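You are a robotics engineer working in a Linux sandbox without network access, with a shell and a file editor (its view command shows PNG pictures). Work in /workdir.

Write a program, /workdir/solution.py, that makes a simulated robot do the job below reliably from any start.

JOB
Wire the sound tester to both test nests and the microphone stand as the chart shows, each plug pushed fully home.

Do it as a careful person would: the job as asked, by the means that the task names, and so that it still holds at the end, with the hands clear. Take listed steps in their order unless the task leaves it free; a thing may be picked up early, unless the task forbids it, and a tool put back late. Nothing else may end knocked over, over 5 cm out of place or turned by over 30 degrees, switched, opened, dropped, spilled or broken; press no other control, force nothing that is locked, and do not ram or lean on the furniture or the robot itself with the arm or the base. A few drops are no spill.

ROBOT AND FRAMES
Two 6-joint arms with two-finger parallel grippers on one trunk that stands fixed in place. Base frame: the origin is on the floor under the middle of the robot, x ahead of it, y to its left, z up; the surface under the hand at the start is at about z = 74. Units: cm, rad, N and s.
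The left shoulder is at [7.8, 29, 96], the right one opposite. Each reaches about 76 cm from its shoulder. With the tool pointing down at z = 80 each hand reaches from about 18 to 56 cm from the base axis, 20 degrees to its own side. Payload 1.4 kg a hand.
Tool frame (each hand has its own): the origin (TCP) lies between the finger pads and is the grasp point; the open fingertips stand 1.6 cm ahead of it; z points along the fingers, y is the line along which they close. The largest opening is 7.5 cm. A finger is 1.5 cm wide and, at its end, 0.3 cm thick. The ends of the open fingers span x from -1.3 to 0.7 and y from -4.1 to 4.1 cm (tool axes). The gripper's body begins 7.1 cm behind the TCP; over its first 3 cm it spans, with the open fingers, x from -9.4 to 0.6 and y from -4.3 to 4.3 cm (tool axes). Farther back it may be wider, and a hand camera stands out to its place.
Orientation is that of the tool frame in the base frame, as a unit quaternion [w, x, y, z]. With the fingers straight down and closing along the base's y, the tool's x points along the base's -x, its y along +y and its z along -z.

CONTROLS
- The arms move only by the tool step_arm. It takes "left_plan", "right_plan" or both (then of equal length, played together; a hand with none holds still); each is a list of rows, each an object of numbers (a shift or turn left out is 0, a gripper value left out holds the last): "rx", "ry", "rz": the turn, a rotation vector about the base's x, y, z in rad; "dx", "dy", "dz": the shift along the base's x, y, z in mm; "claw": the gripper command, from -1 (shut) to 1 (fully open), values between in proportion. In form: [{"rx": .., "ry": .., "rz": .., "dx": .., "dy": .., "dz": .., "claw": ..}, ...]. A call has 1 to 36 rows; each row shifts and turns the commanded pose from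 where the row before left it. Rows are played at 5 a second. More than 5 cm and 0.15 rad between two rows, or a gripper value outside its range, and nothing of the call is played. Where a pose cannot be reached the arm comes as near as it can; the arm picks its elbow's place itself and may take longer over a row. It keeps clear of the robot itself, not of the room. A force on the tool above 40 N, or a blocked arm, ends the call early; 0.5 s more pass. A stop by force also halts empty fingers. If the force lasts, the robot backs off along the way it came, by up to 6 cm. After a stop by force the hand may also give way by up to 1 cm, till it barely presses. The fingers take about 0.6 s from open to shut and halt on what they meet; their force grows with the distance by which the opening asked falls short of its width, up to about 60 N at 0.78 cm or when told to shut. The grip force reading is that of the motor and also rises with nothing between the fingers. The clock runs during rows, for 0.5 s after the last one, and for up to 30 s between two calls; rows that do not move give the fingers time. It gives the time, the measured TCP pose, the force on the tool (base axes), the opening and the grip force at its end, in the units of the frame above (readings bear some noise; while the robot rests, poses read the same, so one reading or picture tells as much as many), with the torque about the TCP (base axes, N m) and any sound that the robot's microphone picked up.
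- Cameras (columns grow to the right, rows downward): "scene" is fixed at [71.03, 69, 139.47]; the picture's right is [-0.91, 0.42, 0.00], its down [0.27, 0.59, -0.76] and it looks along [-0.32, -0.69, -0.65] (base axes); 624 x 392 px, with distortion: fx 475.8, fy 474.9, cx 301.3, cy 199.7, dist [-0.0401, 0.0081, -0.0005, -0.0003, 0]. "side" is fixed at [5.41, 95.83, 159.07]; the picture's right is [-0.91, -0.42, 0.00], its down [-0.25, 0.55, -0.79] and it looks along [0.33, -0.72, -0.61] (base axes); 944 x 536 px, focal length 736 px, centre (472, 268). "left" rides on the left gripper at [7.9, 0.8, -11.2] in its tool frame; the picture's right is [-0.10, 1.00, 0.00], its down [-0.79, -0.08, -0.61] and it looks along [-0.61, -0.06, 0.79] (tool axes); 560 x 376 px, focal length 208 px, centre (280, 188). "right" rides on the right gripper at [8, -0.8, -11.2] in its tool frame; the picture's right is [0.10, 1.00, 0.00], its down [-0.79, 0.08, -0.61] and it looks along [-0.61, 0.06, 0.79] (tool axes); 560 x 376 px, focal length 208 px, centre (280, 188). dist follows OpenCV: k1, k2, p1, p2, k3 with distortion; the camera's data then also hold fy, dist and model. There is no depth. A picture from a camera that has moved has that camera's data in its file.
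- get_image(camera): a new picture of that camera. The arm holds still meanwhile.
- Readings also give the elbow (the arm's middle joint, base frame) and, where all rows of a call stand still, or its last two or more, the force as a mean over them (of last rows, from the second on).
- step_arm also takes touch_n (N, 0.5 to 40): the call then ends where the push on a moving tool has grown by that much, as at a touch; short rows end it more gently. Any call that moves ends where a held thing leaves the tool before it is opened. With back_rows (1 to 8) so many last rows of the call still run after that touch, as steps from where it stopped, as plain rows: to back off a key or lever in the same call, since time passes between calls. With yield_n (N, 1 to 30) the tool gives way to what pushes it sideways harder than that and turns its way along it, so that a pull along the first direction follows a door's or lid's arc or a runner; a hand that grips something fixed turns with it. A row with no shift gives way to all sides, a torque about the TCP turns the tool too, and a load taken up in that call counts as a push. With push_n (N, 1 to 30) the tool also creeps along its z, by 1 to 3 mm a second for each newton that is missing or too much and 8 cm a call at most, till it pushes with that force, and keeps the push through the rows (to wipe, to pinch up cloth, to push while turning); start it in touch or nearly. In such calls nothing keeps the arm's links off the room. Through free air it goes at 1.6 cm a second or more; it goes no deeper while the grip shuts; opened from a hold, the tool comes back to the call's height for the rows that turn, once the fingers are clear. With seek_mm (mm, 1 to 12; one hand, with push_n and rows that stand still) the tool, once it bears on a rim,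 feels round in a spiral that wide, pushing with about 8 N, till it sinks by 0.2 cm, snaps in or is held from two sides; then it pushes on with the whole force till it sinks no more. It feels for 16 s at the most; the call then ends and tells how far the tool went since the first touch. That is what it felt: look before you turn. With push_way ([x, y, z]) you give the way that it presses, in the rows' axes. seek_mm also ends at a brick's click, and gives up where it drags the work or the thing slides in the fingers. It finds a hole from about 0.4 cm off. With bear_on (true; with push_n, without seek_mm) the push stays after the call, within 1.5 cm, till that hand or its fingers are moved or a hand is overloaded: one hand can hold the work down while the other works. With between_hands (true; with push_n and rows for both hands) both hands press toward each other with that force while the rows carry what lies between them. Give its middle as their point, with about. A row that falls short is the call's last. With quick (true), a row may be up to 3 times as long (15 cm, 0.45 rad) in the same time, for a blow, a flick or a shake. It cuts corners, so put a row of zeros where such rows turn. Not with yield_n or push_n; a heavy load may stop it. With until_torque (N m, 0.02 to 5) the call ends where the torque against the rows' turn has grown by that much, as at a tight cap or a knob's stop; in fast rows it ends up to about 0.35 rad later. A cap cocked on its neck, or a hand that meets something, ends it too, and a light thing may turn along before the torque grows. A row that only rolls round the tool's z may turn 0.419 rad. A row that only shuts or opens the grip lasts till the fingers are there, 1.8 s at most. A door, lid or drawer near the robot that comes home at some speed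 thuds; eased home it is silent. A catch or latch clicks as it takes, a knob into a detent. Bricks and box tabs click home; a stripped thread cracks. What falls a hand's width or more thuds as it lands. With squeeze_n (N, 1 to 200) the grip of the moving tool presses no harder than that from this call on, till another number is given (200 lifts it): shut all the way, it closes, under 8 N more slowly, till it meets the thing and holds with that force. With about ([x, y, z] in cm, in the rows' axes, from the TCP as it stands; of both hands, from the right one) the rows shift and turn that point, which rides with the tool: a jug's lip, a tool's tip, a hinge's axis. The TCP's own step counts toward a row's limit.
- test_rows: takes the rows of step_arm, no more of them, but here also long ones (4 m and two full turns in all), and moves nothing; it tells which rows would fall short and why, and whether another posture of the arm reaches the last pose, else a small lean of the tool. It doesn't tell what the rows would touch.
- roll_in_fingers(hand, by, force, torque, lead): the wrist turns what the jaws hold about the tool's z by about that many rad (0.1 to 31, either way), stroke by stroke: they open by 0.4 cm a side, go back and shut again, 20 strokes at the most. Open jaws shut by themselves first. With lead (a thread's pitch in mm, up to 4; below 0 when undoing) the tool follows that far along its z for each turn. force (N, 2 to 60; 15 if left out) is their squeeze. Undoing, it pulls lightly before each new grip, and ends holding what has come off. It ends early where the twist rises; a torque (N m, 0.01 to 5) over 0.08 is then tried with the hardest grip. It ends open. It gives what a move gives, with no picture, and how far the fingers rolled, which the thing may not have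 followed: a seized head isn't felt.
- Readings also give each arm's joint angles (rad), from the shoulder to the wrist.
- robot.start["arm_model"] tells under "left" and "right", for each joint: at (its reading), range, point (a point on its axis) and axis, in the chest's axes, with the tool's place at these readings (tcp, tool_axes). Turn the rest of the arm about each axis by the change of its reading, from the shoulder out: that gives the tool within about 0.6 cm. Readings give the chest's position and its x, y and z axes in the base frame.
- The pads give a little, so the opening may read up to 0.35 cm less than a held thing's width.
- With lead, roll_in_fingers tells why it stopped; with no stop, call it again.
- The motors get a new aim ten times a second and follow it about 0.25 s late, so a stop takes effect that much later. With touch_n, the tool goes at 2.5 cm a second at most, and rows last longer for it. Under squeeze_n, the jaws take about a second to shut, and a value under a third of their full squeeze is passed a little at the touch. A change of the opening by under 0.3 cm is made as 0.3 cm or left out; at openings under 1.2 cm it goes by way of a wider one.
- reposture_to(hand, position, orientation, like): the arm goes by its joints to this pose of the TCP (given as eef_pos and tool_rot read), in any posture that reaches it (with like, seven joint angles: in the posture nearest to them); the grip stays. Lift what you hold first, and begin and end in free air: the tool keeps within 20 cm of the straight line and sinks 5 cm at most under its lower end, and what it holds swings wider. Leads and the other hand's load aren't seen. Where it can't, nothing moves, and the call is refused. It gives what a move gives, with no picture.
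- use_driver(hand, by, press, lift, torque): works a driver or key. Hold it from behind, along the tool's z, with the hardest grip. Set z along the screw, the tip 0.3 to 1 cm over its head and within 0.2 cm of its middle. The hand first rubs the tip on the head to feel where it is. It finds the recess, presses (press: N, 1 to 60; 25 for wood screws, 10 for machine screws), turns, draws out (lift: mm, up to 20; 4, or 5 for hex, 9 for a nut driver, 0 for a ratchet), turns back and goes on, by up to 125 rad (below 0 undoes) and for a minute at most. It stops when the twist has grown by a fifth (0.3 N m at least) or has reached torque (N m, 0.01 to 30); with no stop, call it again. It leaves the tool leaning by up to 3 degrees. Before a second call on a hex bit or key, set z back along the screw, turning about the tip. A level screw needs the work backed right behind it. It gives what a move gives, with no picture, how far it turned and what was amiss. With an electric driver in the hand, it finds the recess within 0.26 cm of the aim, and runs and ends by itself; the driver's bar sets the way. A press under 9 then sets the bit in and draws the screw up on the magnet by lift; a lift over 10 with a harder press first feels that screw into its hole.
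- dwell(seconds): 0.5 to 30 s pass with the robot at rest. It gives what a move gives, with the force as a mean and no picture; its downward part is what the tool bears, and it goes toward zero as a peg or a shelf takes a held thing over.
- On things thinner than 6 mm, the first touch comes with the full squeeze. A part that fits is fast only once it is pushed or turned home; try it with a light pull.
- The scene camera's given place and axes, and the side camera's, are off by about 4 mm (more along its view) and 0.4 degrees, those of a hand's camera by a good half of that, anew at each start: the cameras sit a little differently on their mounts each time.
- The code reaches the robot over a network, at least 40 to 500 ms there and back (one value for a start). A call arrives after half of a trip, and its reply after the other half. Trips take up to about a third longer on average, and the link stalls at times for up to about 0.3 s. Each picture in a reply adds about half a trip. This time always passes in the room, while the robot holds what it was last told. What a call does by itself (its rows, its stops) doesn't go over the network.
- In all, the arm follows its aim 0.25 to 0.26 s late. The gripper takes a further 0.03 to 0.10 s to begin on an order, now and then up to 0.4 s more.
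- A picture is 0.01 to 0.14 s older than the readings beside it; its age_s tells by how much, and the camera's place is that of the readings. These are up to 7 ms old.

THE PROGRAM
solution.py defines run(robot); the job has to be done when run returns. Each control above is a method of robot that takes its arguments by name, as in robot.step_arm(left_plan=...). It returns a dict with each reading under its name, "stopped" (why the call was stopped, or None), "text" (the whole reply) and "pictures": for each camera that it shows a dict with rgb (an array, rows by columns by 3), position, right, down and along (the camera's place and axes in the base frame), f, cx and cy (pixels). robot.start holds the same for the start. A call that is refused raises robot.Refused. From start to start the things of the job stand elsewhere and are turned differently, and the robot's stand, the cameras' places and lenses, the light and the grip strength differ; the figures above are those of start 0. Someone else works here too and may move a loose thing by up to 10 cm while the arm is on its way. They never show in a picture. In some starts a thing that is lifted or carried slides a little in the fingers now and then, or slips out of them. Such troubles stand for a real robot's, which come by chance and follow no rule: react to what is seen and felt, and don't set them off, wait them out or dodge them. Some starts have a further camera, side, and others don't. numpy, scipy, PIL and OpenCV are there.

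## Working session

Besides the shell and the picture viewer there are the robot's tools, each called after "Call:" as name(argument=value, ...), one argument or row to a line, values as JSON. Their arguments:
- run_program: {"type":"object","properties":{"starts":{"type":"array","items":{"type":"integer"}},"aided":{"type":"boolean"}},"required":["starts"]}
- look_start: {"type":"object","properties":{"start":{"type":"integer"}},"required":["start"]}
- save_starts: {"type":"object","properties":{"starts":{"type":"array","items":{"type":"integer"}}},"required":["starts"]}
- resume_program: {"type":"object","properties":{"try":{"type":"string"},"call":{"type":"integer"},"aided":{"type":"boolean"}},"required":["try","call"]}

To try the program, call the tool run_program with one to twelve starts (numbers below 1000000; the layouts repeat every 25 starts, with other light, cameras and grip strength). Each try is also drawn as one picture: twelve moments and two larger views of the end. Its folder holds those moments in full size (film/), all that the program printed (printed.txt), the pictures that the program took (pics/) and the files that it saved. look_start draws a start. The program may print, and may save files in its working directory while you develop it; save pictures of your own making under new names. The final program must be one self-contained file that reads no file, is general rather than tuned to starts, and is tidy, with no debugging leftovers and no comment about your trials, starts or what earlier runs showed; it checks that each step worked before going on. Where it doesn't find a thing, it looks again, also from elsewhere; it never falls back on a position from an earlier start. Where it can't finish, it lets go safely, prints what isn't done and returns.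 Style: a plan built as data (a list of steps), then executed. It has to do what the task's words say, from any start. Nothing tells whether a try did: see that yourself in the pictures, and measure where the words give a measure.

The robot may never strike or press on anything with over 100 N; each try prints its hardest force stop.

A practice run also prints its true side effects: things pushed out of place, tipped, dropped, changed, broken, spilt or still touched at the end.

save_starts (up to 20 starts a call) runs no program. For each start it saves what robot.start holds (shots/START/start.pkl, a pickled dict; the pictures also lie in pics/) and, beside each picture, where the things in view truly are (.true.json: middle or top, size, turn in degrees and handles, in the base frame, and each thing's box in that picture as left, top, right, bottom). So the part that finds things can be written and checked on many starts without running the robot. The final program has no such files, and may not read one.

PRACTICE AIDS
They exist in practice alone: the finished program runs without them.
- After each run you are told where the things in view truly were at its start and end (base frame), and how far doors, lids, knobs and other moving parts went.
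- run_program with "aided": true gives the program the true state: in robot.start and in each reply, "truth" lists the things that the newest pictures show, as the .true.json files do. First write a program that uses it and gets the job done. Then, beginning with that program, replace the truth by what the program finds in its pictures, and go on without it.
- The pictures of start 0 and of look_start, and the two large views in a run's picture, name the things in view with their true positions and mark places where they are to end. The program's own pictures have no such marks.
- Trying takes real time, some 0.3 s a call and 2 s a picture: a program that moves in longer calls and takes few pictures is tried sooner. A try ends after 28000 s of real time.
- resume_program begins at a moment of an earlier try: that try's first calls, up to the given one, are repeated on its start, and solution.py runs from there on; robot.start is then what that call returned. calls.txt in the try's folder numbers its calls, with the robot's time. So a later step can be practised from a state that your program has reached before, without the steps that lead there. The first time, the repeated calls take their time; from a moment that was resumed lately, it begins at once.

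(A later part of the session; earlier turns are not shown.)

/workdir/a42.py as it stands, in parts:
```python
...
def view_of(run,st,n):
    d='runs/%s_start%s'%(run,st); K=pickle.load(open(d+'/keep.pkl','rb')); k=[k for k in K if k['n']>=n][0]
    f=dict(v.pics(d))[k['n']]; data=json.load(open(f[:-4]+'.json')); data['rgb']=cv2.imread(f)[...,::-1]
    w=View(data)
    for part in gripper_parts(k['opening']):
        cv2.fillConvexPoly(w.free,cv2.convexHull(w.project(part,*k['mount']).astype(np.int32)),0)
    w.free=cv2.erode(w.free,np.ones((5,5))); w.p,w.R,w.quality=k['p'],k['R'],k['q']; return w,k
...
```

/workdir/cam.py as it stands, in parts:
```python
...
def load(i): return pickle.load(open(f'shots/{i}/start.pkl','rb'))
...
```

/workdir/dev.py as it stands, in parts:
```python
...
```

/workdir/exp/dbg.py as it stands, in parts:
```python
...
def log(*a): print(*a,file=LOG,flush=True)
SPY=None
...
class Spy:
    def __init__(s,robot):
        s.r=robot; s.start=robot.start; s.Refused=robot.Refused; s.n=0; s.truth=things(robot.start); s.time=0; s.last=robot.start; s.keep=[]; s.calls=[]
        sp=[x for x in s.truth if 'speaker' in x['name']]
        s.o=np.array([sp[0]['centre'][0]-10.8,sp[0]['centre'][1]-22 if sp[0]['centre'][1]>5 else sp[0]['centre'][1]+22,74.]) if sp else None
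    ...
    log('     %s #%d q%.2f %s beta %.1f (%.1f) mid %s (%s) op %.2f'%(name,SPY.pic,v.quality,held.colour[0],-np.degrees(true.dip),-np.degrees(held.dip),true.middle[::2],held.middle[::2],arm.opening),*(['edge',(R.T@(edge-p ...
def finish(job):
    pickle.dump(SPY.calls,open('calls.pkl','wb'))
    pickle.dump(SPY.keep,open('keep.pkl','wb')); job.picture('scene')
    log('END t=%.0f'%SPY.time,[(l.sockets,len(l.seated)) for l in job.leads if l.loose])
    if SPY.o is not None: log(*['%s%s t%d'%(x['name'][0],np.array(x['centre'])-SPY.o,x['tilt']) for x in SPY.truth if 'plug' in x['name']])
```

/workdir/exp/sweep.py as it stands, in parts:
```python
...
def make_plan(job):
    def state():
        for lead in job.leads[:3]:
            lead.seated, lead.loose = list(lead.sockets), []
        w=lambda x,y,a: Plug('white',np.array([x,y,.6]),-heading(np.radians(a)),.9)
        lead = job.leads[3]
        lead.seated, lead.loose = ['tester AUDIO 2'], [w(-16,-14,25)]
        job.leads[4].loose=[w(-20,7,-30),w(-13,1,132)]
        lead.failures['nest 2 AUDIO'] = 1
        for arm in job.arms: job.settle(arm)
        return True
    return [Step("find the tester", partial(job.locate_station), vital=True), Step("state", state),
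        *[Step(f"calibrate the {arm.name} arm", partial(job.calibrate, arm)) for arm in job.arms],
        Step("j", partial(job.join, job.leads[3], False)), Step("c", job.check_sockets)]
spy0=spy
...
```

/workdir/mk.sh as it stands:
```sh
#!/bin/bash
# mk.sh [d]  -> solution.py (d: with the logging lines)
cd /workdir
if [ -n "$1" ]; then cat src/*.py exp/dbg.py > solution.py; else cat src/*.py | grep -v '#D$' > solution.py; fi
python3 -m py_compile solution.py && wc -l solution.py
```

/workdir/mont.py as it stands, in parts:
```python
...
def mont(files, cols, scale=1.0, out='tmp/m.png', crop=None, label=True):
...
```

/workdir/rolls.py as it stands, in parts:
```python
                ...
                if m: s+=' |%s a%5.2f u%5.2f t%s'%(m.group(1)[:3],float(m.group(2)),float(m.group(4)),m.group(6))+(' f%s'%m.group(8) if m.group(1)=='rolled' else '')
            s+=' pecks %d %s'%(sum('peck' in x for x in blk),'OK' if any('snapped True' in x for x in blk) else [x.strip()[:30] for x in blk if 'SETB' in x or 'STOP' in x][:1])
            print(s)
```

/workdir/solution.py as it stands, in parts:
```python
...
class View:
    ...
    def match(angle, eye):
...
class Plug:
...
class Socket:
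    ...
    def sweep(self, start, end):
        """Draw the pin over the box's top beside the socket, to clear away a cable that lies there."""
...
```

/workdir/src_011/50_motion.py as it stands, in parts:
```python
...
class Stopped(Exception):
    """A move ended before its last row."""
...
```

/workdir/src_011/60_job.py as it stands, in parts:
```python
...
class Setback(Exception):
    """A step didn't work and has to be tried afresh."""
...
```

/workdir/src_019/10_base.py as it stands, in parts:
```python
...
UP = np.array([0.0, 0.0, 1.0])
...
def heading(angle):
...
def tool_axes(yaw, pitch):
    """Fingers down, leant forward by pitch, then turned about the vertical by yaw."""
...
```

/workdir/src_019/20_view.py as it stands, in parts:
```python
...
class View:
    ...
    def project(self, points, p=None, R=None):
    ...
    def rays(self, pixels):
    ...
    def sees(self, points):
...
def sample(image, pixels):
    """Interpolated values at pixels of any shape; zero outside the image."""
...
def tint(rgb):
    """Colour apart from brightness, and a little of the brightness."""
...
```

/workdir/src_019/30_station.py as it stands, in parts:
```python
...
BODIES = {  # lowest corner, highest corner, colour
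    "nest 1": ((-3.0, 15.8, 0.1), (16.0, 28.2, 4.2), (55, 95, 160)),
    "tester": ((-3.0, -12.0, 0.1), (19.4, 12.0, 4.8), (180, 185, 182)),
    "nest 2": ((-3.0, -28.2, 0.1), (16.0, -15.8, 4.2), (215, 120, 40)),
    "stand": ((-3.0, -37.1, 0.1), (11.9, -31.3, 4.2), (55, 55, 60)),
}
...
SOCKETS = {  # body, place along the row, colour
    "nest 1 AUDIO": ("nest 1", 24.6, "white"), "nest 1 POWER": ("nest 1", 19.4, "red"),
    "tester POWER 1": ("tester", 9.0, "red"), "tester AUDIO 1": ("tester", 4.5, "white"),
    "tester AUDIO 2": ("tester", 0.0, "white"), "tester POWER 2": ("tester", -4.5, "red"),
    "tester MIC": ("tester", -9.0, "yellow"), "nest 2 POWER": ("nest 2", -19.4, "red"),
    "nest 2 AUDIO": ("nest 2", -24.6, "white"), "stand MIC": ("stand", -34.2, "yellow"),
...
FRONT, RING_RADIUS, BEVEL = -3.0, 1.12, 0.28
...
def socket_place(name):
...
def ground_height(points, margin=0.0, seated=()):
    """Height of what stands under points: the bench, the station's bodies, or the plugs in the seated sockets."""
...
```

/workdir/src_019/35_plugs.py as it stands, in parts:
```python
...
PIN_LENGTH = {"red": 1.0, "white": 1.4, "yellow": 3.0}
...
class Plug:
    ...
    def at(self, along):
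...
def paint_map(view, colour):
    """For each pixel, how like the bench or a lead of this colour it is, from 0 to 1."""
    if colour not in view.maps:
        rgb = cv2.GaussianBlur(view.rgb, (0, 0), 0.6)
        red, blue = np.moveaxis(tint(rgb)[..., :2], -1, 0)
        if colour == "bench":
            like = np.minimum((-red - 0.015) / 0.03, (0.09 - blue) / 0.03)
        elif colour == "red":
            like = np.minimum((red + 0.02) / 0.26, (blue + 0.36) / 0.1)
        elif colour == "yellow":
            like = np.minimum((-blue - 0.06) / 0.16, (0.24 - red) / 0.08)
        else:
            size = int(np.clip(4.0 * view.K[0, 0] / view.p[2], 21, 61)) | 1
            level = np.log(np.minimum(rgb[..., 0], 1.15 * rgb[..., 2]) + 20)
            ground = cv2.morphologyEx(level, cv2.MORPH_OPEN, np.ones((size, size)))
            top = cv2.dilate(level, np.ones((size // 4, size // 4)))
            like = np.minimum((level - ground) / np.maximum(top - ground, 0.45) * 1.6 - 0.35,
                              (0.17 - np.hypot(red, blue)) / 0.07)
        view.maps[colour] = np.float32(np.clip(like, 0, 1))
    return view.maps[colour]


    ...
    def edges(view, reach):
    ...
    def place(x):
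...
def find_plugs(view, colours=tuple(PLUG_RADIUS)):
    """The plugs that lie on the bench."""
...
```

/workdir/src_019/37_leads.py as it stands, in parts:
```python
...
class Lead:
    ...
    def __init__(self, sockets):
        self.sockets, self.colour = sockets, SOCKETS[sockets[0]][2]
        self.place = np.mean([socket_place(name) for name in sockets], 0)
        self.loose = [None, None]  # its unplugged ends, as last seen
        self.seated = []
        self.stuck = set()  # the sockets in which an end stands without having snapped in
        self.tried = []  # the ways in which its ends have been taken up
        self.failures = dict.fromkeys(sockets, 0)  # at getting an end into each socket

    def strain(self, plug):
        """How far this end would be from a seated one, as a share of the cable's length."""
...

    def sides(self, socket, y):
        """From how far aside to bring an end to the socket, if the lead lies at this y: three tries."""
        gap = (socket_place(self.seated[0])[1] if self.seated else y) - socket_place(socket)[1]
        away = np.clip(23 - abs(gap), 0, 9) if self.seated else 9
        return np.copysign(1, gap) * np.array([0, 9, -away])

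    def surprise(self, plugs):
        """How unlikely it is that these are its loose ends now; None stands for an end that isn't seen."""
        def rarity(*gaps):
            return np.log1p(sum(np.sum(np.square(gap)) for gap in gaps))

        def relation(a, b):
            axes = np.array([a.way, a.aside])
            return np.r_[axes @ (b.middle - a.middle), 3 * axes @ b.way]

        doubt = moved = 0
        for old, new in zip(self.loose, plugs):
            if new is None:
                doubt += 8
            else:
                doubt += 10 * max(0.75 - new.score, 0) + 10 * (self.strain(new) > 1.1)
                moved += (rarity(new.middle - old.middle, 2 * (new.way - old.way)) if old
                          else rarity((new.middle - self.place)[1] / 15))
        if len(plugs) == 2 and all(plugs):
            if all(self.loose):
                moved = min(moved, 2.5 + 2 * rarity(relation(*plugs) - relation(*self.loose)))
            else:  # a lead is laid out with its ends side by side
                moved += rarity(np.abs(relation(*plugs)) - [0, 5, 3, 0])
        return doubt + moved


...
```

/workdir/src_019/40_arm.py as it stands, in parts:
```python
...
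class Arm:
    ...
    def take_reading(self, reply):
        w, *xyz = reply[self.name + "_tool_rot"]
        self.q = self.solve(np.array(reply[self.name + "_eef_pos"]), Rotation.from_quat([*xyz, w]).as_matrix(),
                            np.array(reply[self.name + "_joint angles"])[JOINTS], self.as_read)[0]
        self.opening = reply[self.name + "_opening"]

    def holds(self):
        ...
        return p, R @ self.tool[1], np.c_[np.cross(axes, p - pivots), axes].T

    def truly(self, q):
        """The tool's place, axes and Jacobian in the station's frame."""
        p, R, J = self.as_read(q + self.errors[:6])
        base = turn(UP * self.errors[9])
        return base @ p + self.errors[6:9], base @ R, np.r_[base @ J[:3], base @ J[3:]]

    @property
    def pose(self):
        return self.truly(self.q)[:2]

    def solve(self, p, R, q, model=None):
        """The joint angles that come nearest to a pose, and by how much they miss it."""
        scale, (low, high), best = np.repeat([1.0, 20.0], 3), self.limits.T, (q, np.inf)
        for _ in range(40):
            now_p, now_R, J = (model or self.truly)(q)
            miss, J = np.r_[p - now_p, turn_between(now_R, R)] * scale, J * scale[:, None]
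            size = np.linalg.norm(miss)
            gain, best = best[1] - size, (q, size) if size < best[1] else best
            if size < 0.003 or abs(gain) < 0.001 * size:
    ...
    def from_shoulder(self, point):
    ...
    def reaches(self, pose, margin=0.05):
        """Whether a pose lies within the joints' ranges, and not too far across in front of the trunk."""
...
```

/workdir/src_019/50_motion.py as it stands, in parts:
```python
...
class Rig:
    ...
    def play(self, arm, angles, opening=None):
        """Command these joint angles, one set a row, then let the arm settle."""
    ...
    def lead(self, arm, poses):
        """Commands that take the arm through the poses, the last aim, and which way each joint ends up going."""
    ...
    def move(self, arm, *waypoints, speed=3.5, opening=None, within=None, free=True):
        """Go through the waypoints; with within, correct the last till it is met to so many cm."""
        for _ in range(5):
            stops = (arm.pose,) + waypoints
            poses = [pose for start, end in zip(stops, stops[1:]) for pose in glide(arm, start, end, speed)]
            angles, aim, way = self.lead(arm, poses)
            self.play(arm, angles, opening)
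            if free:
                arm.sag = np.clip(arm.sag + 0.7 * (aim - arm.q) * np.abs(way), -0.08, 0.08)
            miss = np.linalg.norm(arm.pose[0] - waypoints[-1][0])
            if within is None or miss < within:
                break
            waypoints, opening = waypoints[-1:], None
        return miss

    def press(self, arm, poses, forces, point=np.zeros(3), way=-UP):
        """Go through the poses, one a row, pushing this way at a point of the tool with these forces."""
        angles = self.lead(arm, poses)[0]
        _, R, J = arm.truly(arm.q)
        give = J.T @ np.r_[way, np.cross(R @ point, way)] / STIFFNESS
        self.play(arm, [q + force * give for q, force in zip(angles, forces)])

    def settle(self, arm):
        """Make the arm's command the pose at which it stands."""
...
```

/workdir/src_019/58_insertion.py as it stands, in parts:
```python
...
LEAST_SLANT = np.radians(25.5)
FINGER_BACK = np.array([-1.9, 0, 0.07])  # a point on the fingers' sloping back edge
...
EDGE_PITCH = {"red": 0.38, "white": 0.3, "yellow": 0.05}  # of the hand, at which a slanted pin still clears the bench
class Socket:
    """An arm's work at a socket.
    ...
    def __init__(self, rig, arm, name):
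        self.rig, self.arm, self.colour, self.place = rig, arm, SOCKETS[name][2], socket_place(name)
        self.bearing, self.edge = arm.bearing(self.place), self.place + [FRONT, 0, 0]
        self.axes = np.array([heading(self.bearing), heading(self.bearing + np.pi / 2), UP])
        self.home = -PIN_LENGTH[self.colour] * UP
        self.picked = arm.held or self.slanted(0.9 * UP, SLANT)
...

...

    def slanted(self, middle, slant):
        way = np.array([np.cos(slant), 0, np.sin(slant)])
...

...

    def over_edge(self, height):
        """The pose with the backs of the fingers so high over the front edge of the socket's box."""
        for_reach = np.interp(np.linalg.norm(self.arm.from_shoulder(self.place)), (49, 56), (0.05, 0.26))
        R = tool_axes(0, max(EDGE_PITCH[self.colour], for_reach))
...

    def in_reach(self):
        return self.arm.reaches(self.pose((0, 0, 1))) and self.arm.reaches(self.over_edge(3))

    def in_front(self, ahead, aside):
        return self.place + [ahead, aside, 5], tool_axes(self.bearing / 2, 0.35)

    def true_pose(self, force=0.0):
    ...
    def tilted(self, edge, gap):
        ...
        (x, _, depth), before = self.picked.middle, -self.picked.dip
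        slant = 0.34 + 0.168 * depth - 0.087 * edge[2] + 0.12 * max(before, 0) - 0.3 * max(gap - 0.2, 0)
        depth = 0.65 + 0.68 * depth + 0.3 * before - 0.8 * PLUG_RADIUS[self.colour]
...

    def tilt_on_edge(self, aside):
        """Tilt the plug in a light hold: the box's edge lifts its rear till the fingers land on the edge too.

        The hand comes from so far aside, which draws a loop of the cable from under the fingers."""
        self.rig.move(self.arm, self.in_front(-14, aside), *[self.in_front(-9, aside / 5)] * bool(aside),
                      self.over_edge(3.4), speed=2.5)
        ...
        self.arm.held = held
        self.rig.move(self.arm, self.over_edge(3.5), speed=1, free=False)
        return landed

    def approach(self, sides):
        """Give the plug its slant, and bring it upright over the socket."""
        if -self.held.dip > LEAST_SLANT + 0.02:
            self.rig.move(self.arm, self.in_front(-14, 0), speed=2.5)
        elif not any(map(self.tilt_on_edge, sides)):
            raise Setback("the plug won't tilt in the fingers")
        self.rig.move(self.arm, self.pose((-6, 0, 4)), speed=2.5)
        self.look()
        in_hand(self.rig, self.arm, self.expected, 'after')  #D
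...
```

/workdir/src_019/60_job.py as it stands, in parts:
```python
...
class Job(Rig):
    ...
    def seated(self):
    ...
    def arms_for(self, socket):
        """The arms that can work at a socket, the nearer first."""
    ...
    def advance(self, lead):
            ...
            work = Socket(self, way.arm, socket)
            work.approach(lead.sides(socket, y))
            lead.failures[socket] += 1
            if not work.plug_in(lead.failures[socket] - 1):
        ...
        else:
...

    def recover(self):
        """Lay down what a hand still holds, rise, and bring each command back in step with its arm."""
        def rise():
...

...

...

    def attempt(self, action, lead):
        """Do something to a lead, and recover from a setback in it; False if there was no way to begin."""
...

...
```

View /workdir/tmp/m.png

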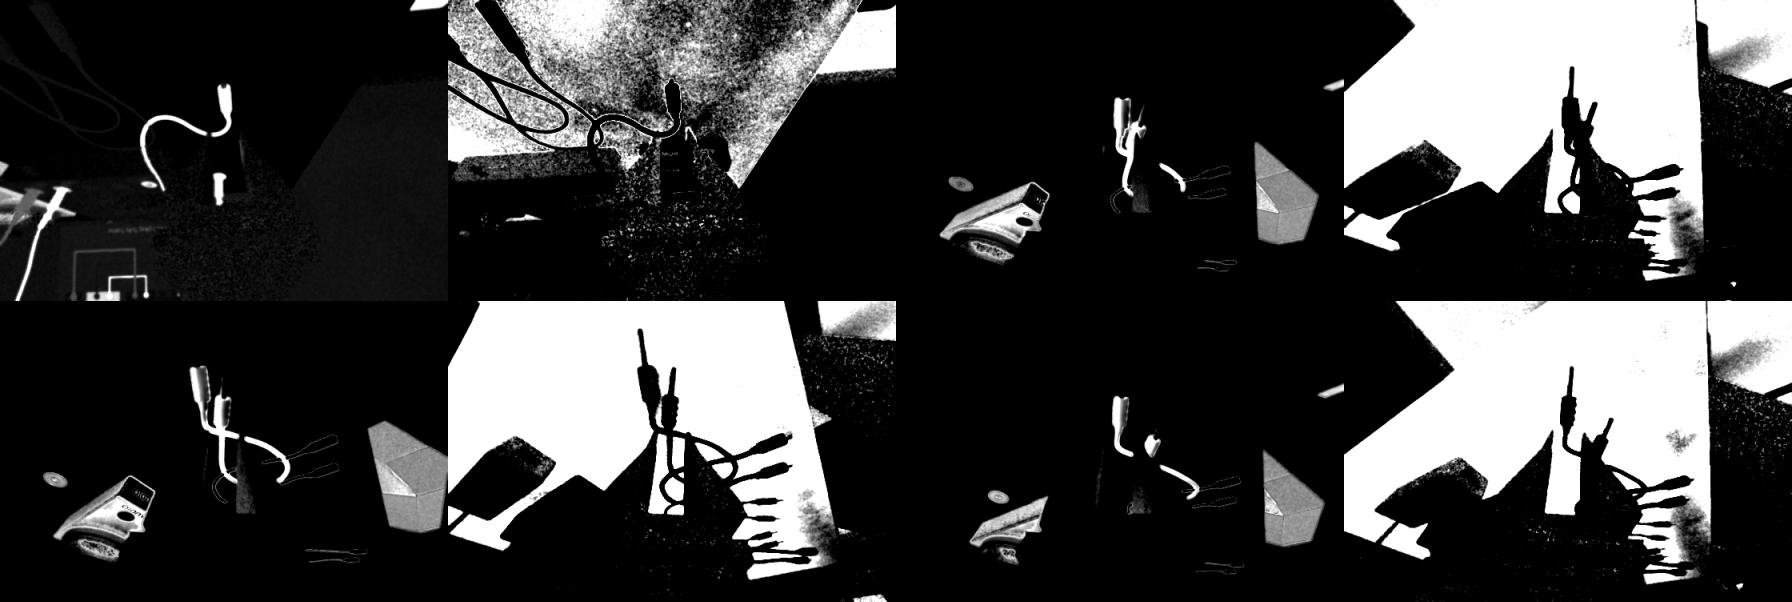

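```bash
cd /workdir && nproc && ls shots | wc -l && cat > a43.py <<'E'
from a42 import *
from multiprocessing import Pool
def work(d):
    cv2.setNumThreads(1)
    try: K=pickle.load(open(d+'/keep.pkl','rb'))
    except: return []
    out=[]; run,st=d[5:8],d.split('start')[1]
    for arm in ('left','right'):
        ks=[k for k in K if k['arm']==arm and k['pose'][0][0]<-10 and k['opening']>2 and k['q']>.6]; B=[]
        for k in ks[:40:5]:
            w,_=view_of(run,st,k['n']); g=np.stack(np.meshgrid(np.arange(-26,-6,.5),np.arange(-38,32,.5),[0.]),-1).reshape(-1,3); g=g[w.sees(g)]
            rgb=sample(cv2.GaussianBlur(w.rgb,(0,0),1.5),w.project(g)); t=tint(rgb); B.append(np.r_[np.percentile(t[:,0],[10,50,80]),np.percentile(t[:,1],[15,50,90]),np.median(rgb[:,1])/100])
        if B: out.append((run+':'+st+arm[0],np.mean(B,0)))
    return out
if __name__=='__main__':
    R=sum(Pool(8).map(work,sorted(glob.glob('runs/01[3-79]_start*'))),[])
    A=np.array([r[1] for r in R]); np.set_printoptions(precision=3); print(len(A)); print(np.percentile(A,[0,5,50,95,100],axis=0))
    for c in (1,4):
        for i in np.argsort(A[:,c])[[0,1,-3,-2,-1]]: print(*R[i])
E
OMP_NUM_THREADS=1 python3 a43.py
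```

```text
2
28multiprocessing.pool.RemoteTraceback: 
"""
Traceback (most recent call last):
  File "/workdir/a43.py", line 11, in work
    w,_=view_of(run,st,k['n']); g=np.stack(np.meshgrid(np.arange(-26,-6,.5),np.arange(-38,32,.5),[0.]),-1).reshape(-1,3); g=g[w.sees(g)]
        ~~~~~~~^^^^^^^^^^^^^^^
  File "/workdir/a42.py", line 5, in view_of
    f=dict(v.pics(d))[k['n']]; data=json.load(open(f[:-4]+'.json')); data['rgb']=cv2.imread(f)[...,::-1]
      ~~~~~~~~~~~~~~~^^^^^^^^
KeyError: 9
"""

The above exception was the direct cause of the following exception:

Traceback (most recent call last):
  File "/workdir/a43.py", line 16, in <module>
    R=sum(Pool(8).map(work,sorted(glob.glob('runs/01[3-79]_start*'))),[])
          ~~~~~~~~~~~^^^^^^^^^^^^^^^^^^^^^^^^^^^^^^^^^^^^^^^^^^^^^^^^
KeyError: 9
```

```bash
cd /workdir && for r in 011 012 013 014 015 016 017 019; do echo $r $(ls -d runs/${r}_* | wc -l) $(ls runs/${r}_*/pics/*.png 2>/dev/null | wc -l); done; df -h . | tail -1; sed -i "s/    out=\[\]; run,st/    if len(v.pics(d))<20: return []\n    out=[]; run,st/; s/Pool(8)/Pool(2)/" a43.py && OMP_NUM_THREADS=1 python3 a43.py
```

```text
011 6 0
012 6 0
013 12 0
014 6 0
015 8 0
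016 12 0
017 12 3070
019 12 2293
/dev/vda        252G  3.7G   78G   5% /
48
[[-0.181 -0.152 -0.132 -0.018  0.     0.011  0.527]
 [-0.171 -0.139 -0.112 -0.011  0.017  0.028  0.553]
 [-0.157 -0.128 -0.092  0.015  0.035  0.045  0.639]
 [-0.138 -0.114 -0.064  0.041  0.057  0.067  0.806]
 [-0.123 -0.097 -0.045  0.054  0.069  0.081  0.854]]
019:112r [-0.181 -0.152 -0.132  0.029  0.054  0.065  0.62 ]
017:58l [-0.168 -0.141 -0.116  0.037  0.047  0.057  0.632]
019:100l [-0.138 -0.114 -0.078  0.004  0.019  0.028  0.587]
017:59r [-0.136 -0.101 -0.045 -0.008  0.021  0.033  0.619]
017:54l [-0.123 -0.097 -0.072  0.011  0.023  0.033  0.854]
019:105l [-0.148 -0.119 -0.097 -0.01   0.     0.011  0.826]
019:109l [-0.146 -0.114 -0.085 -0.01   0.004  0.015  0.571]
017:39r [-0.163 -0.136 -0.098  0.035  0.058  0.068  0.586]
019:101r [-0.156 -0.129 -0.081  0.049  0.069  0.079  0.577]
019:101l [-0.154 -0.127 -0.1    0.054  0.069  0.081  0.527]
```

```bash
cd /workdir && cat > a44.py <<'E'
"a44.py tag: detection of lying plugs in recorded views"
from a42 import *
from multiprocessing import Pool
def work(d):
    cv2.setNumThreads(1)
    K=pickle.load(open(d+'/keep.pkl','rb')); out=[]; run,st=d[5:8],d.split('start')[1]
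    ks=[k for k in K if k['pose'][0][0]<-10 and k['opening']>2 and k['q']>.6]
    for k in ks[:12]+ks[12:50:4]:
        w,_=view_of(run,st,k['n']); P=find_plugs(w); used=set()
        for t in k['truth']:
            if 'plug' not in t['name']: continue
            c=t['name'].split()[0]; p=np.array(t['centre'])-k['o']
            m=[(np.linalg.norm(w.project(q.at((PIN_LENGTH[c]-4)/2))-w.project(p))*np.linalg.norm(p-w.p)/208,i) for i,q in enumerate(P) if q.colour==c]
            e,i=min(m,default=(9,0)); s=P[i].score if e<1.2 else 0
            if e<2: used.add(i)
            ring=p+1.5*np.array([heading(a) for a in np.arange(8)*.785])
            if p[2]<1.0 and w.sees(ring).all() and np.linalg.norm(p-w.p)<38:
                rgb=sample(w.rgb,w.project(p)); out.append((run,st,k['n'],c,s,rgb.max(),tuple(w.project(p))))
        out+=[(run,st,k['n'],'false '+q.colour,q.score,0,tuple(w.project(q.middle))) for i,q in enumerate(P) if i not in used]
    return out
if __name__=='__main__':
    R=sum(Pool(2).map(work,sorted(glob.glob('runs/01[79]_start*')),1),[]); pickle.dump(R,open('tmp/det_%s.pkl'%sys.argv[1],'wb'))
    for c in sorted({r[3] for r in R}):
        s=np.array([r[4] for r in R if r[3]==c]); b=np.array([r[4] for r in R if r[3]==c and r[5]>245]); print(c,np.histogram(s,[0,.35,.5,.62,.75,2])[0],'bright',np.histogram(b,[0,.35,.5,.62,.75,2])[0])
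E
time OMP_NUM_THREADS=1 python3 a44.py old
```

```text
false red [ 0 25  6  1  1] bright [0 0 0 0 0]
false white [  0 137   3   7   3] bright [0 0 0 0 0]
false yellow [ 0 12  4  0  0] bright [0 0 0 0 0]
red [  0   0   0   7 616] bright [0 0 0 0 2]
white [ 11  12  22  72 642] bright [ 0  0  0  1 10]
yellow [  7   9   9  22 351] bright [ 5  6  3  4 15]
real	3m5.872s
user	6m0.281s
sys	0m0.661s
```

```bash
cd /workdir && cat > a45.py <<'E'
from a42 import *
R=pickle.load(open('tmp/det_%s.pkl'%sys.argv[1],'rb')); ims=[]
for r in sorted(R,key=lambda r:r[3]):
    if (r[4]<.5 and 'false' not in r[3]) or (r[4]>.62 and 'false' in r[3]):
        w,k=view_of(*r[:3]); im=cv2.getRectSubPix(np.uint8(w.rgb[...,::-1]),(60,60),tuple(map(float,r[6]))); im=cv2.resize(im,None,fx=2.8,fy=2.8,interpolation=2)
        cv2.putText(im,'%s:%d %s %.2f'%(r[1],r[2],r[3][0],r[4]),(2,12),0,.42,(255,0,255),1); ims.append(im)
mont(ims,11,1)
E
python3 a45.py old
```

```text
(no output)
```

View /workdir/tmp/m.png

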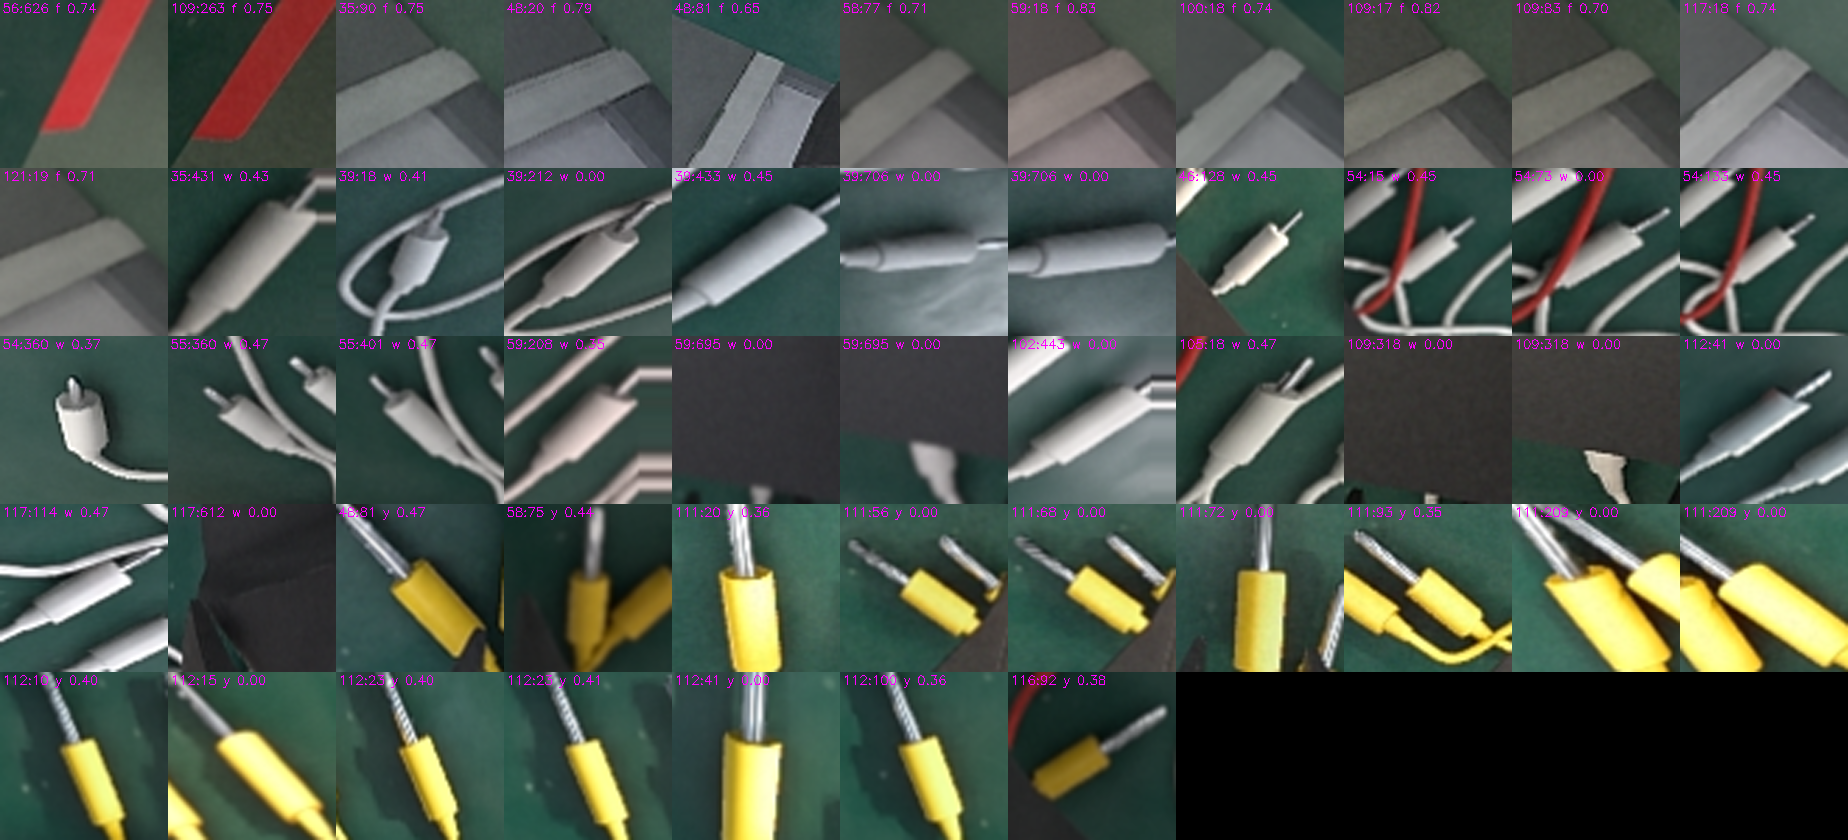

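```bash
cd /workdir && python3 - <<'E'
import re
f='src/35_plugs.py'; s=open(f).read()
s=s.replace("(0.09 - blue) / 0.03)","(0.13 - blue) / 0.03)")
s=s.replace("""            like = np.minimum((-blue - 0.06) / 0.16, (0.24 - red) / 0.08)
""","""            bleached = np.interp(rgb[..., 1], (205, 250), (1, 3))
            like = np.minimum((-blue * bleached - 0.06) / 0.16, (0.24 - red) / 0.08)
""")
open(f,'w').write(s)
E
cat > a46.py <<'E'
from a42 import *
R=pickle.load(open('tmp/det_old.pkl','rb')); P=[]
for r in R:
    if r[4]>.45 and 'false' in r[3]:
        w,k=view_of(*r[:3]); ray=w.rays(np.array(r[6])); P.append(w.p+ray*(.6-w.p[2])/ray[2])
P=np.array(P); print(P[np.argsort(P[:,1])][:,:2].round().T)
E
python3 a46.py; OMP_NUM_THREADS=1 python3 a44.py new; python3 a45.py new; python3 a42.py | grep -v '^  '; python3 a45.py new
```

```text
[[-22. -24. -24. -23. -24. -28. -24. -24. -27. -27. -25. -21. -24. -22. -28. -25. -22. -29. -29. -24. -20.  13.  12.  14.  14.  13.  10.  10.  10.   9.   6. -11.  -9.  -3.  -4. -34. -34.  -8. -34.  -6. -12.  -7.  15.
   15.  10. -34. -34. -23. -21. -22.]
 [-59. -55. -54. -54. -54. -54. -54. -54. -53. -52. -51. -50. -49. -48. -47. -47. -46. -45. -45. -45. -45. -43. -41. -41. -40. -40. -40. -40. -40. -39. -30. -16. -13. -11.  -7.  -7.  -4.  -2.  -2.   1.   8.  11.  14.
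   14.  14.  21.  26.  36.  36.  36.]]
false red [ 0 25  6  1  1] bright [0 0 0 0 0]
false white [  0 138   3   7   3] bright [0 0 0 0 0]
false yellow [ 0 11  4  0  0] bright [0 0 0 0 0]
red [  0   0   0   7 616] bright [0 0 0 0 2]
white [ 11  12  22  72 642] bright [ 0  0  0  1 10]
yellow [  0   5   6  16 371] bright [ 0  1  2  1 29]
101 247 0.7804878048780488 [(array([-12.54,  21.17,   0.6 ]), array([-1.  , -0.03, -0.  ]), np.float32(1.05))]
111 60 0.5186915887850467 [(array([-21.01, -33.04,   0.7 ]), array([-0.51, -0.86, -0.  ]), np.float64(0.66))]
111 96 0.8401826484018264 [(array([-20.88, -33.21,   0.7 ]), array([-0.51, -0.86,  0.  ]), np.float32(0.95)), (array([-21.19, -29.55,   0.7 ]), array([-0.65, -0.76,  0.  ]), np.float32(0.87))]
111 149 0.8167539267015707 [(array([-19.58, -36.98,   0.7 ]), array([-0.54, -0.84,  0.  ]), np.float64(0.97))]
```

```bash
cd /workdir && python3 - <<'E'
def sub(f,a,b):
    s=open(f).read(); assert s.count(a)==1,(f,a); open(f,'w').write(s.replace(a,b))
f='src/40_arm.py'
sub(f,"""        self.opening = reply[self.name + "_opening"]
""","""        self.opening, self.force = reply[self.name + "_opening"], np.linalg.norm(reply[self.name + "_force"])
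""")
f='src/50_motion.py'
sub(f,"""            self.play(arm, angles, opening)
            if free:
""","""            self.play(arm, angles, opening)
            SPY.misses.append((SPY.n, np.linalg.norm(arm.pose[0] - arm.truly(aim)[0]), arm.force, free))  #D
            if np.linalg.norm(arm.pose[0] - arm.truly(aim)[0]) > 4.5 or arm.force > 15:
                self.settle(arm)
                raise Stopped("something holds the hand back")
            if free:
""")
sub(f,"""    def press(self, arm""","""    def back_out(self, arm):
        \"\"\"Take the hand low onto the open bench, out from under any cable that arches over it.\"\"\"
        p, R = arm.pose
        self.move(arm, (np.r_[min(p[0], -8), p[1], max(p[2], 4.8)], R),
                  (np.r_[min(p[0], -16), p[1], 4.8], tool_axes(0, 0)), speed=2.5, free=False)

    def press(self, arm""")
f='src/37_leads.py'
sub(f,"""        self.failures = dict.fromkeys(sockets, 0)  # at getting an end into each socket
""","""        self.failures = dict.fromkeys(sockets, 0)  # at getting an end into each socket
        self.blocked = []  # the places on the boxes' edges at which an end wouldn't tilt
""")
s=open(f).read(); a=s.index("    def sides(self"); b=s.index("    def surprise")
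s=s[:a]+'''    def edges(self, socket, seated):
        """Places at which to tilt an end, the best first: near its socket, and clear of plugs and blocked places."""
        def cost(edge):
            def gaps(places):
                return np.abs([place[1] - edge[1] for place in places])

            return (abs(edge - socket_place(socket))[1] + 4 * np.maximum(5 - gaps(self.blocked), 0).sum()
                    + 1000 * (any(gaps(map(socket_place, seated)) < 2.1) + any(gaps(map(socket_place, self.seated)) > 25.3)))

        return sorted((np.array([FRONT, y, high[2]]) for low, high, _ in BODIES.values()
                       for y in np.arange(low[1] + 1.3, high[1] - 1.2, 0.1)), key=cost)

    def sides(self, edge, y):
        """From how far aside to bring an end to an edge in one try after another, if the lead lies at this y."""
        gap = (socket_place(self.seated[0])[1] if self.seated else y) - edge[1]
        away = np.clip(23 - abs(gap), 0, 9) if self.seated else 9
        return np.copysign(1, gap) * np.array([0, 9, -away, 9])

'''+s[b:]
open(f,'w').write(s)
f='src/58_insertion.py'
sub(f,"self.arm.from_shoulder(self.place)), (49, 56)","self.arm.from_shoulder(self.edge)), (46.3, 53.3)")
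sub(f,"""    def in_front(self, ahead, aside):
        return self.place + [ahead, aside, 5], tool_axes(self.bearing / 2, 0.35)
""","""    def before_edge(self, gap, aside):
        return self.edge + [-gap, aside, 5], tool_axes(self.bearing / 2, 0.35)
""")
sub(f,"- 0.3 * max(gap - 0.2, 0)","- 0.4 * max(gap - 0.13, 0)")
sub(f,"self.in_front(-14, aside), *[self.in_front(-9, aside / 5)]","self.before_edge(11, aside), *[self.before_edge(6, aside / 5)]")
sub(f,"""        self.rig.move(self.arm, self.over_edge(3.5), speed=1, free=False)
        return landed

    def approach(self, sides):
        \"\"\"Give the plug its slant, and bring it upright over the socket.\"\"\"
        if -self.held.dip > LEAST_SLANT + 0.02:
            self.rig.move(self.arm, self.in_front(-14, 0), speed=2.5)
        elif not any(map(self.tilt_on_edge, sides)):
            raise Setback("the plug won't tilt in the fingers")
        self.rig.move(self.arm, self.pose((-6, 0, 4)), speed=2.5)
""","""        self.rig.move(self.arm, self.over_edge(1), speed=1, free=False)
        self.rig.back_out(self.arm)
        return landed or gap < 0.4 and self.has_slant

    def give_slant(self, lead, y):
        \"\"\"Tilt the plug at one edge after another till it has its slant; the lead lies at this y.\"\"\"
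        for trial in range(4):
            for self.edge in lead.edges(self.name, self.rig.seated):
                if self.arm.reaches(self.over_edge(3), 0):
                    break
            if self.tilt_on_edge(lead.sides(self.edge, y)[trial]):
                return
            lead.blocked.append(self.edge)
        raise Setback("the plug won't tilt in the fingers")

    def approach(self):
        \"\"\"Bring the plug upright over the socket.\"\"\"
        self.rig.move(self.arm, (self.place + [-16, 0, 4], tool_axes(self.bearing / 2, 0.35)), self.pose((-6, 0, 4)), speed=2.5)
""")
sub(f,"""    def slanted(self, middle""","""    @property
    def has_slant(self):
        return -self.held.dip > LEAST_SLANT + 0.02

    def slanted(self, middle""")
sub(f,"""        self.rig, self.arm, self.colour, self.place = rig, arm, SOCKETS[name][2], socket_place(name)
""","""        self.rig, self.arm, self.name = rig, arm, name
        self.colour, self.place = SOCKETS[name][2], socket_place(name)
""")
f='src/60_job.py'
sub(f,"""            work.approach(lead.sides(socket, y))
""","""            if not work.has_slant:
                work.give_slant(lead, y)
            work.approach()
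""")
s=open(f).read(); a=s.index("    def recover(self"); b=s.index("    def attempt(")
s=s[:a]+'''    def rise(self, arm):
        p, R = arm.pose
        self.move(arm, (p + UP * max(ground_height(p, 4.0) + 8 - p[2], 0), R), speed=1, free=False)

    def recover(self):
        """Free the busy hand, lay down what it still holds, and bring each command back in step with its arm."""
        def works(action, *details):
            try:
                action(arm, *details)
            except (Setback, self.robot.Refused) as trouble:
                print(f"{arm.name} arm: {trouble}")
                log('   TEXT recover', action.__name__, trouble)  #D
                return False
            return True

        for arm in self.arms:
            if arm is self.busy:
                if not works(self.rise) or arm.holds():
                    works(self.back_out)
                if arm.holds():
                    works(self.put_down, self.refuge)
                works(self.let_go)
                works(self.rise)
            works(self.settle)

'''+s[b:]
open(f,'w').write(s)
sub('exp/dbg.py',"s.keep=[]; s.calls=[]","s.keep=[]; s.calls=[]; s.misses=[]")
sub('exp/dbg.py',"def finish(job):\n","def finish(job):\n    pickle.dump(SPY.misses,open('misses.pkl','wb'))\n")
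E
```

```text
(no output)
```

```bash
cd /workdir && cat > ed.py <<'E'
def sub(f,a,b):
    f='/workdir/'+f; s=open(f).read(); assert s.count(a)==1,(f,a,s.count(a)); open(f,'w').write(s.replace(a,b))
def between(f,a,b,new):
    f='/workdir/'+f; s=open(f).read(); i=s.index(a); j=s.index(b,i); open(f,'w').write(s[:i]+new+s[j:])
E
python3 - <<'E'
from ed import *
between('src/37_leads.py',"    def edges(self","    def sides(",'''    def edges(self, socket, seated):
        """Places at which to tilt an end, the best first: near its socket, and clear of plugs and blocked places."""
        def gaps(y, places):
            return np.abs([place[1] - y for place in places])

        def cost(edge):
            y = edge[1]
            barred = (abs(y - self.place[1]) > 18 or any(gaps(y, map(socket_place, self.seated)) > 25.3)
                      or any(gaps(y, map(socket_place, seated)) < 2.2))
            return barred, abs(y - socket_place(socket)[1]) + 5 * np.maximum(6 - gaps(y, self.blocked), 0).sum()

        return sorted((np.array([FRONT, y, high[2]]) for low, high, _ in BODIES.values()
                       for y in np.arange(low[1] + 1.3, high[1] - 1.25, 0.05)), key=cost)

''')
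f='src/58_insertion.py'
between(f,"    def over_edge(self","    def in_reach",'''    def over_edge(self, height, edge=None):
        """The pose with the backs of the fingers so high over a place on a box's front edge."""
        edge = self.edge if edge is None else edge
        for_reach = np.interp(np.linalg.norm(self.arm.from_shoulder(edge)), (46.3, 53.3), (0.05, 0.26))
        R = tool_axes(0, max(EDGE_PITCH[self.colour], for_reach))
        return edge - R @ (FINGER_BACK + height * UP), R

''')
sub(f,"""        self.rig.move(self.arm, self.over_edge(1), speed=1, free=False)
""","")
sub(f,"""            for self.edge in lead.edges(self.name, self.rig.seated):
                if self.arm.reaches(self.over_edge(3), 0):
                    break
""","""            self.edge = next((edge for edge in lead.edges(self.name, seated)
                              if self.arm.reaches(self.over_edge(3, edge), 0.01)), self.edge)
""")
sub(f,"def give_slant(self, lead, y):","def give_slant(self, lead, y, seated):")
sub('src/60_job.py',"work.give_slant(lead, y)","work.give_slant(lead, y, self.seated)")
E
cat > a47.py <<'E'
from dev import *
import time
st=pickle.load(open(sorted(glob.glob('shots/*/start.pkl'))[0],'rb'))
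class R: start=st
for x in (48,53):
  for y in (-4,6,16):
    job=Job(R); print(x,y); t=time.time()
    for a in job.arms: a.errors[6:9]=-x,-y,-74
    for lead in job.leads:
        for s in lead.sockets:
            for a in job.arms_for(s):
                w=Socket(job,a,s); lead.blocked=[]
                for k in range(6):
                    lead.blocked.append(next(e for e in lead.edges(s,job.seated) if a.reaches(w.over_edge(3,e),.01)))
                print('  ',s,a.name[0],np.array(lead.blocked)[:,1],end='')
            print(); lead.seated.append(s)
    print(time.time()-t)
E
python3 a47.py | sed -n '1,12p;61,72p'
```

```text
48 -4
   tester MIC r [ -9.   -17.1   -3.65 -23.1  -10.7  -32.55]
   stand MIC r [-34.2 -26.9 -20.9 -32.9  -6.8 -17.1]
   tester POWER 2 r [ -4.5   1.5 -17.1   6.  -23.1  -6.8]
   nest 2 POWER r [-19.4 -25.4  -6.8  -0.8 -17.1   5.2]
   tester POWER 1 l [ 9.   3.  17.1 23.1 -2.3 10.7]
   nest 1 POWER l [19.4  25.4   6.75  0.75 17.1  26.9 ]
   tester AUDIO 2 r [  0.    -6.75   5.65 -17.1  -23.1   -0.75]
   nest 2 AUDIO r [-24.6 -17.2  -6.8 -23.2   2.2 -17.1]
   tester AUDIO 1 l [ 4.5  -2.25 17.1  23.1   6.75 26.9 ]   tester AUDIO 1 r [ 4.5  -2.25  6.75  2.2  -2.3   6.75]
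   nest 1 AUDIO l [24.6  17.15  6.75 26.9  -2.25 21.6 ]
1.6645081043243408
53 16
   tester MIC l [ -9.   -17.1   -3.65 -21.25 -10.7   -4.7 ]
   stand MIC r [-34.2 -26.9 -20.9 -32.9 -17.1 -26.9]
   tester POWER 2 l [ -4.5   1.5 -17.1   6.  -23.1  -6.8]
   nest 2 POWER r [-19.4 -25.4 -17.1 -26.9 -20.9 -26.9]   nest 2 POWER l [-19.4  -24.75  -6.8   -0.8  -17.1    5.2 ]
   tester POWER 1 l [ 9.   3.  17.1 23.1 -2.3 10.7]
   nest 1 POWER l [19.4  25.4   6.75  0.75 17.1  26.9 ]
   tester AUDIO 2 l [  0.    -6.75   5.65 -17.1  -22.45  -0.75]
   nest 2 AUDIO r [-24.6 -17.2 -23.2 -17.1 -25.3 -17.2]
   tester AUDIO 1 l [ 4.5  -2.25 17.1  23.1   6.75 26.9 ]
   nest 1 AUDIO l [24.6  17.15  6.75 26.9  -2.25 21.6 ]
4.237165212631226
```

```bash
cd /workdir && grep -h -B3 "can't get down" runs/01[79]_start*/out.txt | grep -E "contact|above" | cut -c1-150 | head -40; grep -n "can't get down" -B6 src_016/60_job.py | head -20
```

```text
    above #765 w(-8.3,-7.4,38)0.90 err [-0.02  0.05 -0.03] -1 tilt 90 est 91.8 crowd 0.00
    contact [0.62 0.66 0.46] [-1.3, -0.5, 7.7] rise 0.00 open 2.38
    above #1174 w(-10.8,16.8,16)0.75 err [0.04 0.06 0.06] -13 tilt 66 est 68.0 crowd 0.00
    contact [-0.26 -0.01 -0.15] [-0.7, -0.6, 7.9] rise 0.74 open 2.38
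    above #248 y(-23.1,-33.4,-26)0.92 err [-0.13 -0.04 -0.11] 4 tilt 72 est 73.7 crowd 0.01
    contact [-0.24  0.05 -0.2 ] [-0.1, 0.5, 8.2] rise 0.77 open 2.42
    above #265 y(-23.1,-33.4,-27)1.01 err [-0.15 -0.04 -0.15] 3 tilt 72 est 72.8 crowd 0.03
    contact [ 0.21 -0.1  -0.15] [2.1, -1.1, 9.4] rise 0.75 open 2.42
    above #279 y(-23.1,-33.5,-27)1.00 err [-0.13 -0.1  -0.14] 3 tilt 72 est 73.8 crowd 0.01
    contact [-0.07 -0.11 -0.2 ] [0.2, -1.2, 7.2] rise 0.74 open 2.42
    above #977 w(-12.1,7.4,-2)0.61 err [ 0.01 -0.    0.1 ] 14 tilt 63 est 73.8 crowd 0.00
    contact [-0.28  0.03 -0.01] [-0.7, 0.5, 9.3] rise 0.85 open 2.38
    above #666 w(-21.6,9.9,-2)0.84 err [-0.03  0.07  0.03] 2 tilt 62 est 62.6 crowd 0.00
    contact [-0.02  0.17 -0.15] [1.0, 0.8, 6.8] rise 0.93 open 2.39
    above #680 w(-21.6,9.9,-2)0.96 err [-0.03  0.    0.05] 2 tilt 62 est 62.8 crowd 0.00
    contact [ 0.06 -0.   -0.02] [2.0, 0.5, 10.6] rise 0.94 open 2.39
    above #694 w(-21.6,9.9,-2)0.79 err [-0.03  0.09  0.05] 1 tilt 62 est 62.9 crowd 0.00
    contact [-0.25 -0.08 -0.11] [0.8, 1.0, 6.7] rise 0.94 open 2.39
    above #709 w(-21.6,9.9,-2)0.89 err [-0.04  0.02  0.06] 1 tilt 62 est 62.7 crowd 0.00
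    contact [ 0.07  0.07 -0.05] [1.8, -0.8, 7.9] rise 0.95 open 2.39
    above #845 w(-18.6,3.8,20)0.90 err [-0.04  0.03  0.12] -10 tilt 63 est 63.6 crowd 0.00
    contact [-0.17 -0.21 -0.09] [0.5, 0.8, 6.5] rise 0.91 open 2.35
    above #860 w(-18.6,3.9,20)0.96 err [-0.02  0.08  0.11] -10 tilt 63 est 64.4 crowd 0.00
    contact [ 0.12  0.07 -0.04] [2.2, 0.2, 7.1] rise 0.90 open 2.36
    above #495 r(-9.3,-6.7,-42)0.67 err [-0.04  0.08 -0.07] -14 tilt 45 est 58.3 crowd 0.00
    contact [ 0.37 -0.23 -0.08] [0.1, 1.5, 10.7] rise 1.13 open 2.38
    above #863 r(-8.9,-7.1,-43)0.61 err [ 0.09 -0.05 -0.1 ] -27 tilt 57 est 64.0 crowd 0.00
    contact [-0.29  0.08 -0.09] [-1.9, 1.3, 7.6] rise 0.80 open 2.38
    above #793 w(-4.8,4.1,-131)0.87 err [0.27 0.24 1.11] 0 tilt 90 est 97.1 crowd 0.03
    contact [-0.17 -0.02 -0.05] [-1.0, -0.6, 5.9] rise 1.09 open 2.36
144-        """Feel for the bench with the fingertips, then rise to the pose if that is higher."""
145-        low = p - max(p[2] + (FINGER[:2] @ R[2]).min() - 0.1, 0) * UP
146-        self.move(arm, (p + 1.3 * UP, R), speed=2, within=0.15, opening=opening)
147-        self.press(arm, [(low + height * UP, R) for height in (0.9, 0.6, 0.3, 0.0, -0.25)], [0, 0, 0, 1, 3])
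148-        log('    contact', arm.pose[0] - low, SPY.last[arm.name + '_force'], 'rise %.2f open %.2f' % (p[2] - low[2], arm.opening))  #D
149-        if np.linalg.norm(arm.pose[0] - p) > 0.9:
150:            raise Setback("the fingers can't get down to the plug")
```

```bash
cd /workdir && python3 - <<'E'
from ed import *
sub('src/60_job.py',"""        if np.linalg.norm(arm.pose[0] - p) > 0.9:
""","""        if np.linalg.norm((arm.pose[0] - p).clip([-np.inf, -np.inf, 0])) > 0.9:
""")
E
cat > res.py <<'E'
"res.py run start pic [tries]: build solution.py to resume at the advance whose log block has #pic; prints the call"
import sys,re,os,pickle
run,st,pic=sys.argv[1:4]; d='runs/%s_start%s'%(run,st); B=open(d+'/out.txt').read().split('== ')
i=[k for k,b in enumerate(B) if re.search(r'(roll|relocate).*#%s '%pic,b)][0]
seated=[]
for b in B[1:i]:
    name=b.split('\n')[0].split(' t=')[0]
    if 'snapped True' in b: seated.append(name)
    if name.startswith('unplug') and 'pop' in b: seated.remove(name[7:])
n,last,line=re.findall(r'survey (\d+) .*? #(\d+) (.*)',B[i-1])[-1]
loose=[[None if p=='-' else tuple(map(float,re.match(r'\((.*)\)',p).group(1).split(','))) for p in l.split()[1:]] for l in line.split('|')]
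T=open('exp/sweep.py').read(); a=T.index("        for lead in job.leads[:3]"); b=T.index("        for arm in job.arms: job.settle")
socket=B[i].split(' t=')[0]
T=T[:a]+'''        loose=%r
        for lead in job.leads:
            lead.seated=[s for s in %r if s in lead.sockets]
            lead.loose=[p and Plug(lead.colour,np.array([p[0],p[1],.6]),-heading(np.radians(p[2])),.9) for p in loose.pop(0)] if len(lead.seated)<2 else []
'''%(loose,seated)+T[b:]
T=T.replace("partial(job.join, job.leads[3], False)","partial(job.persist, [l for l in job.leads if %r in l.sockets][0], %s)"%(socket,(sys.argv+['2'])[4]))
os.system('./mk.sh d'); open('solution.py','a').write(T); print(d,'call',int(last)-1,socket,seated,loose)
E
python3 res.py 019 116 141 1; ls runs | tail -14 | head -3
```

```text
1731 solution.py
runs/019_start116 call 136 nest 2 POWER ['stand MIC', 'tester MIC'] [[(-25.0, -19.0, -26.0), (-23.0, -15.0, -27.0)], [(-22.0, 20.0, 14.0), (-20.0, 15.0, 16.0)], [(-29.0, -8.0, -1.0), (-29.0, -3.0, 0.0)], [(-18.0, 1.0, 8.0), (-18.0, 7.0, 8.0)]]
017_start59
018_start38
019_start100
```

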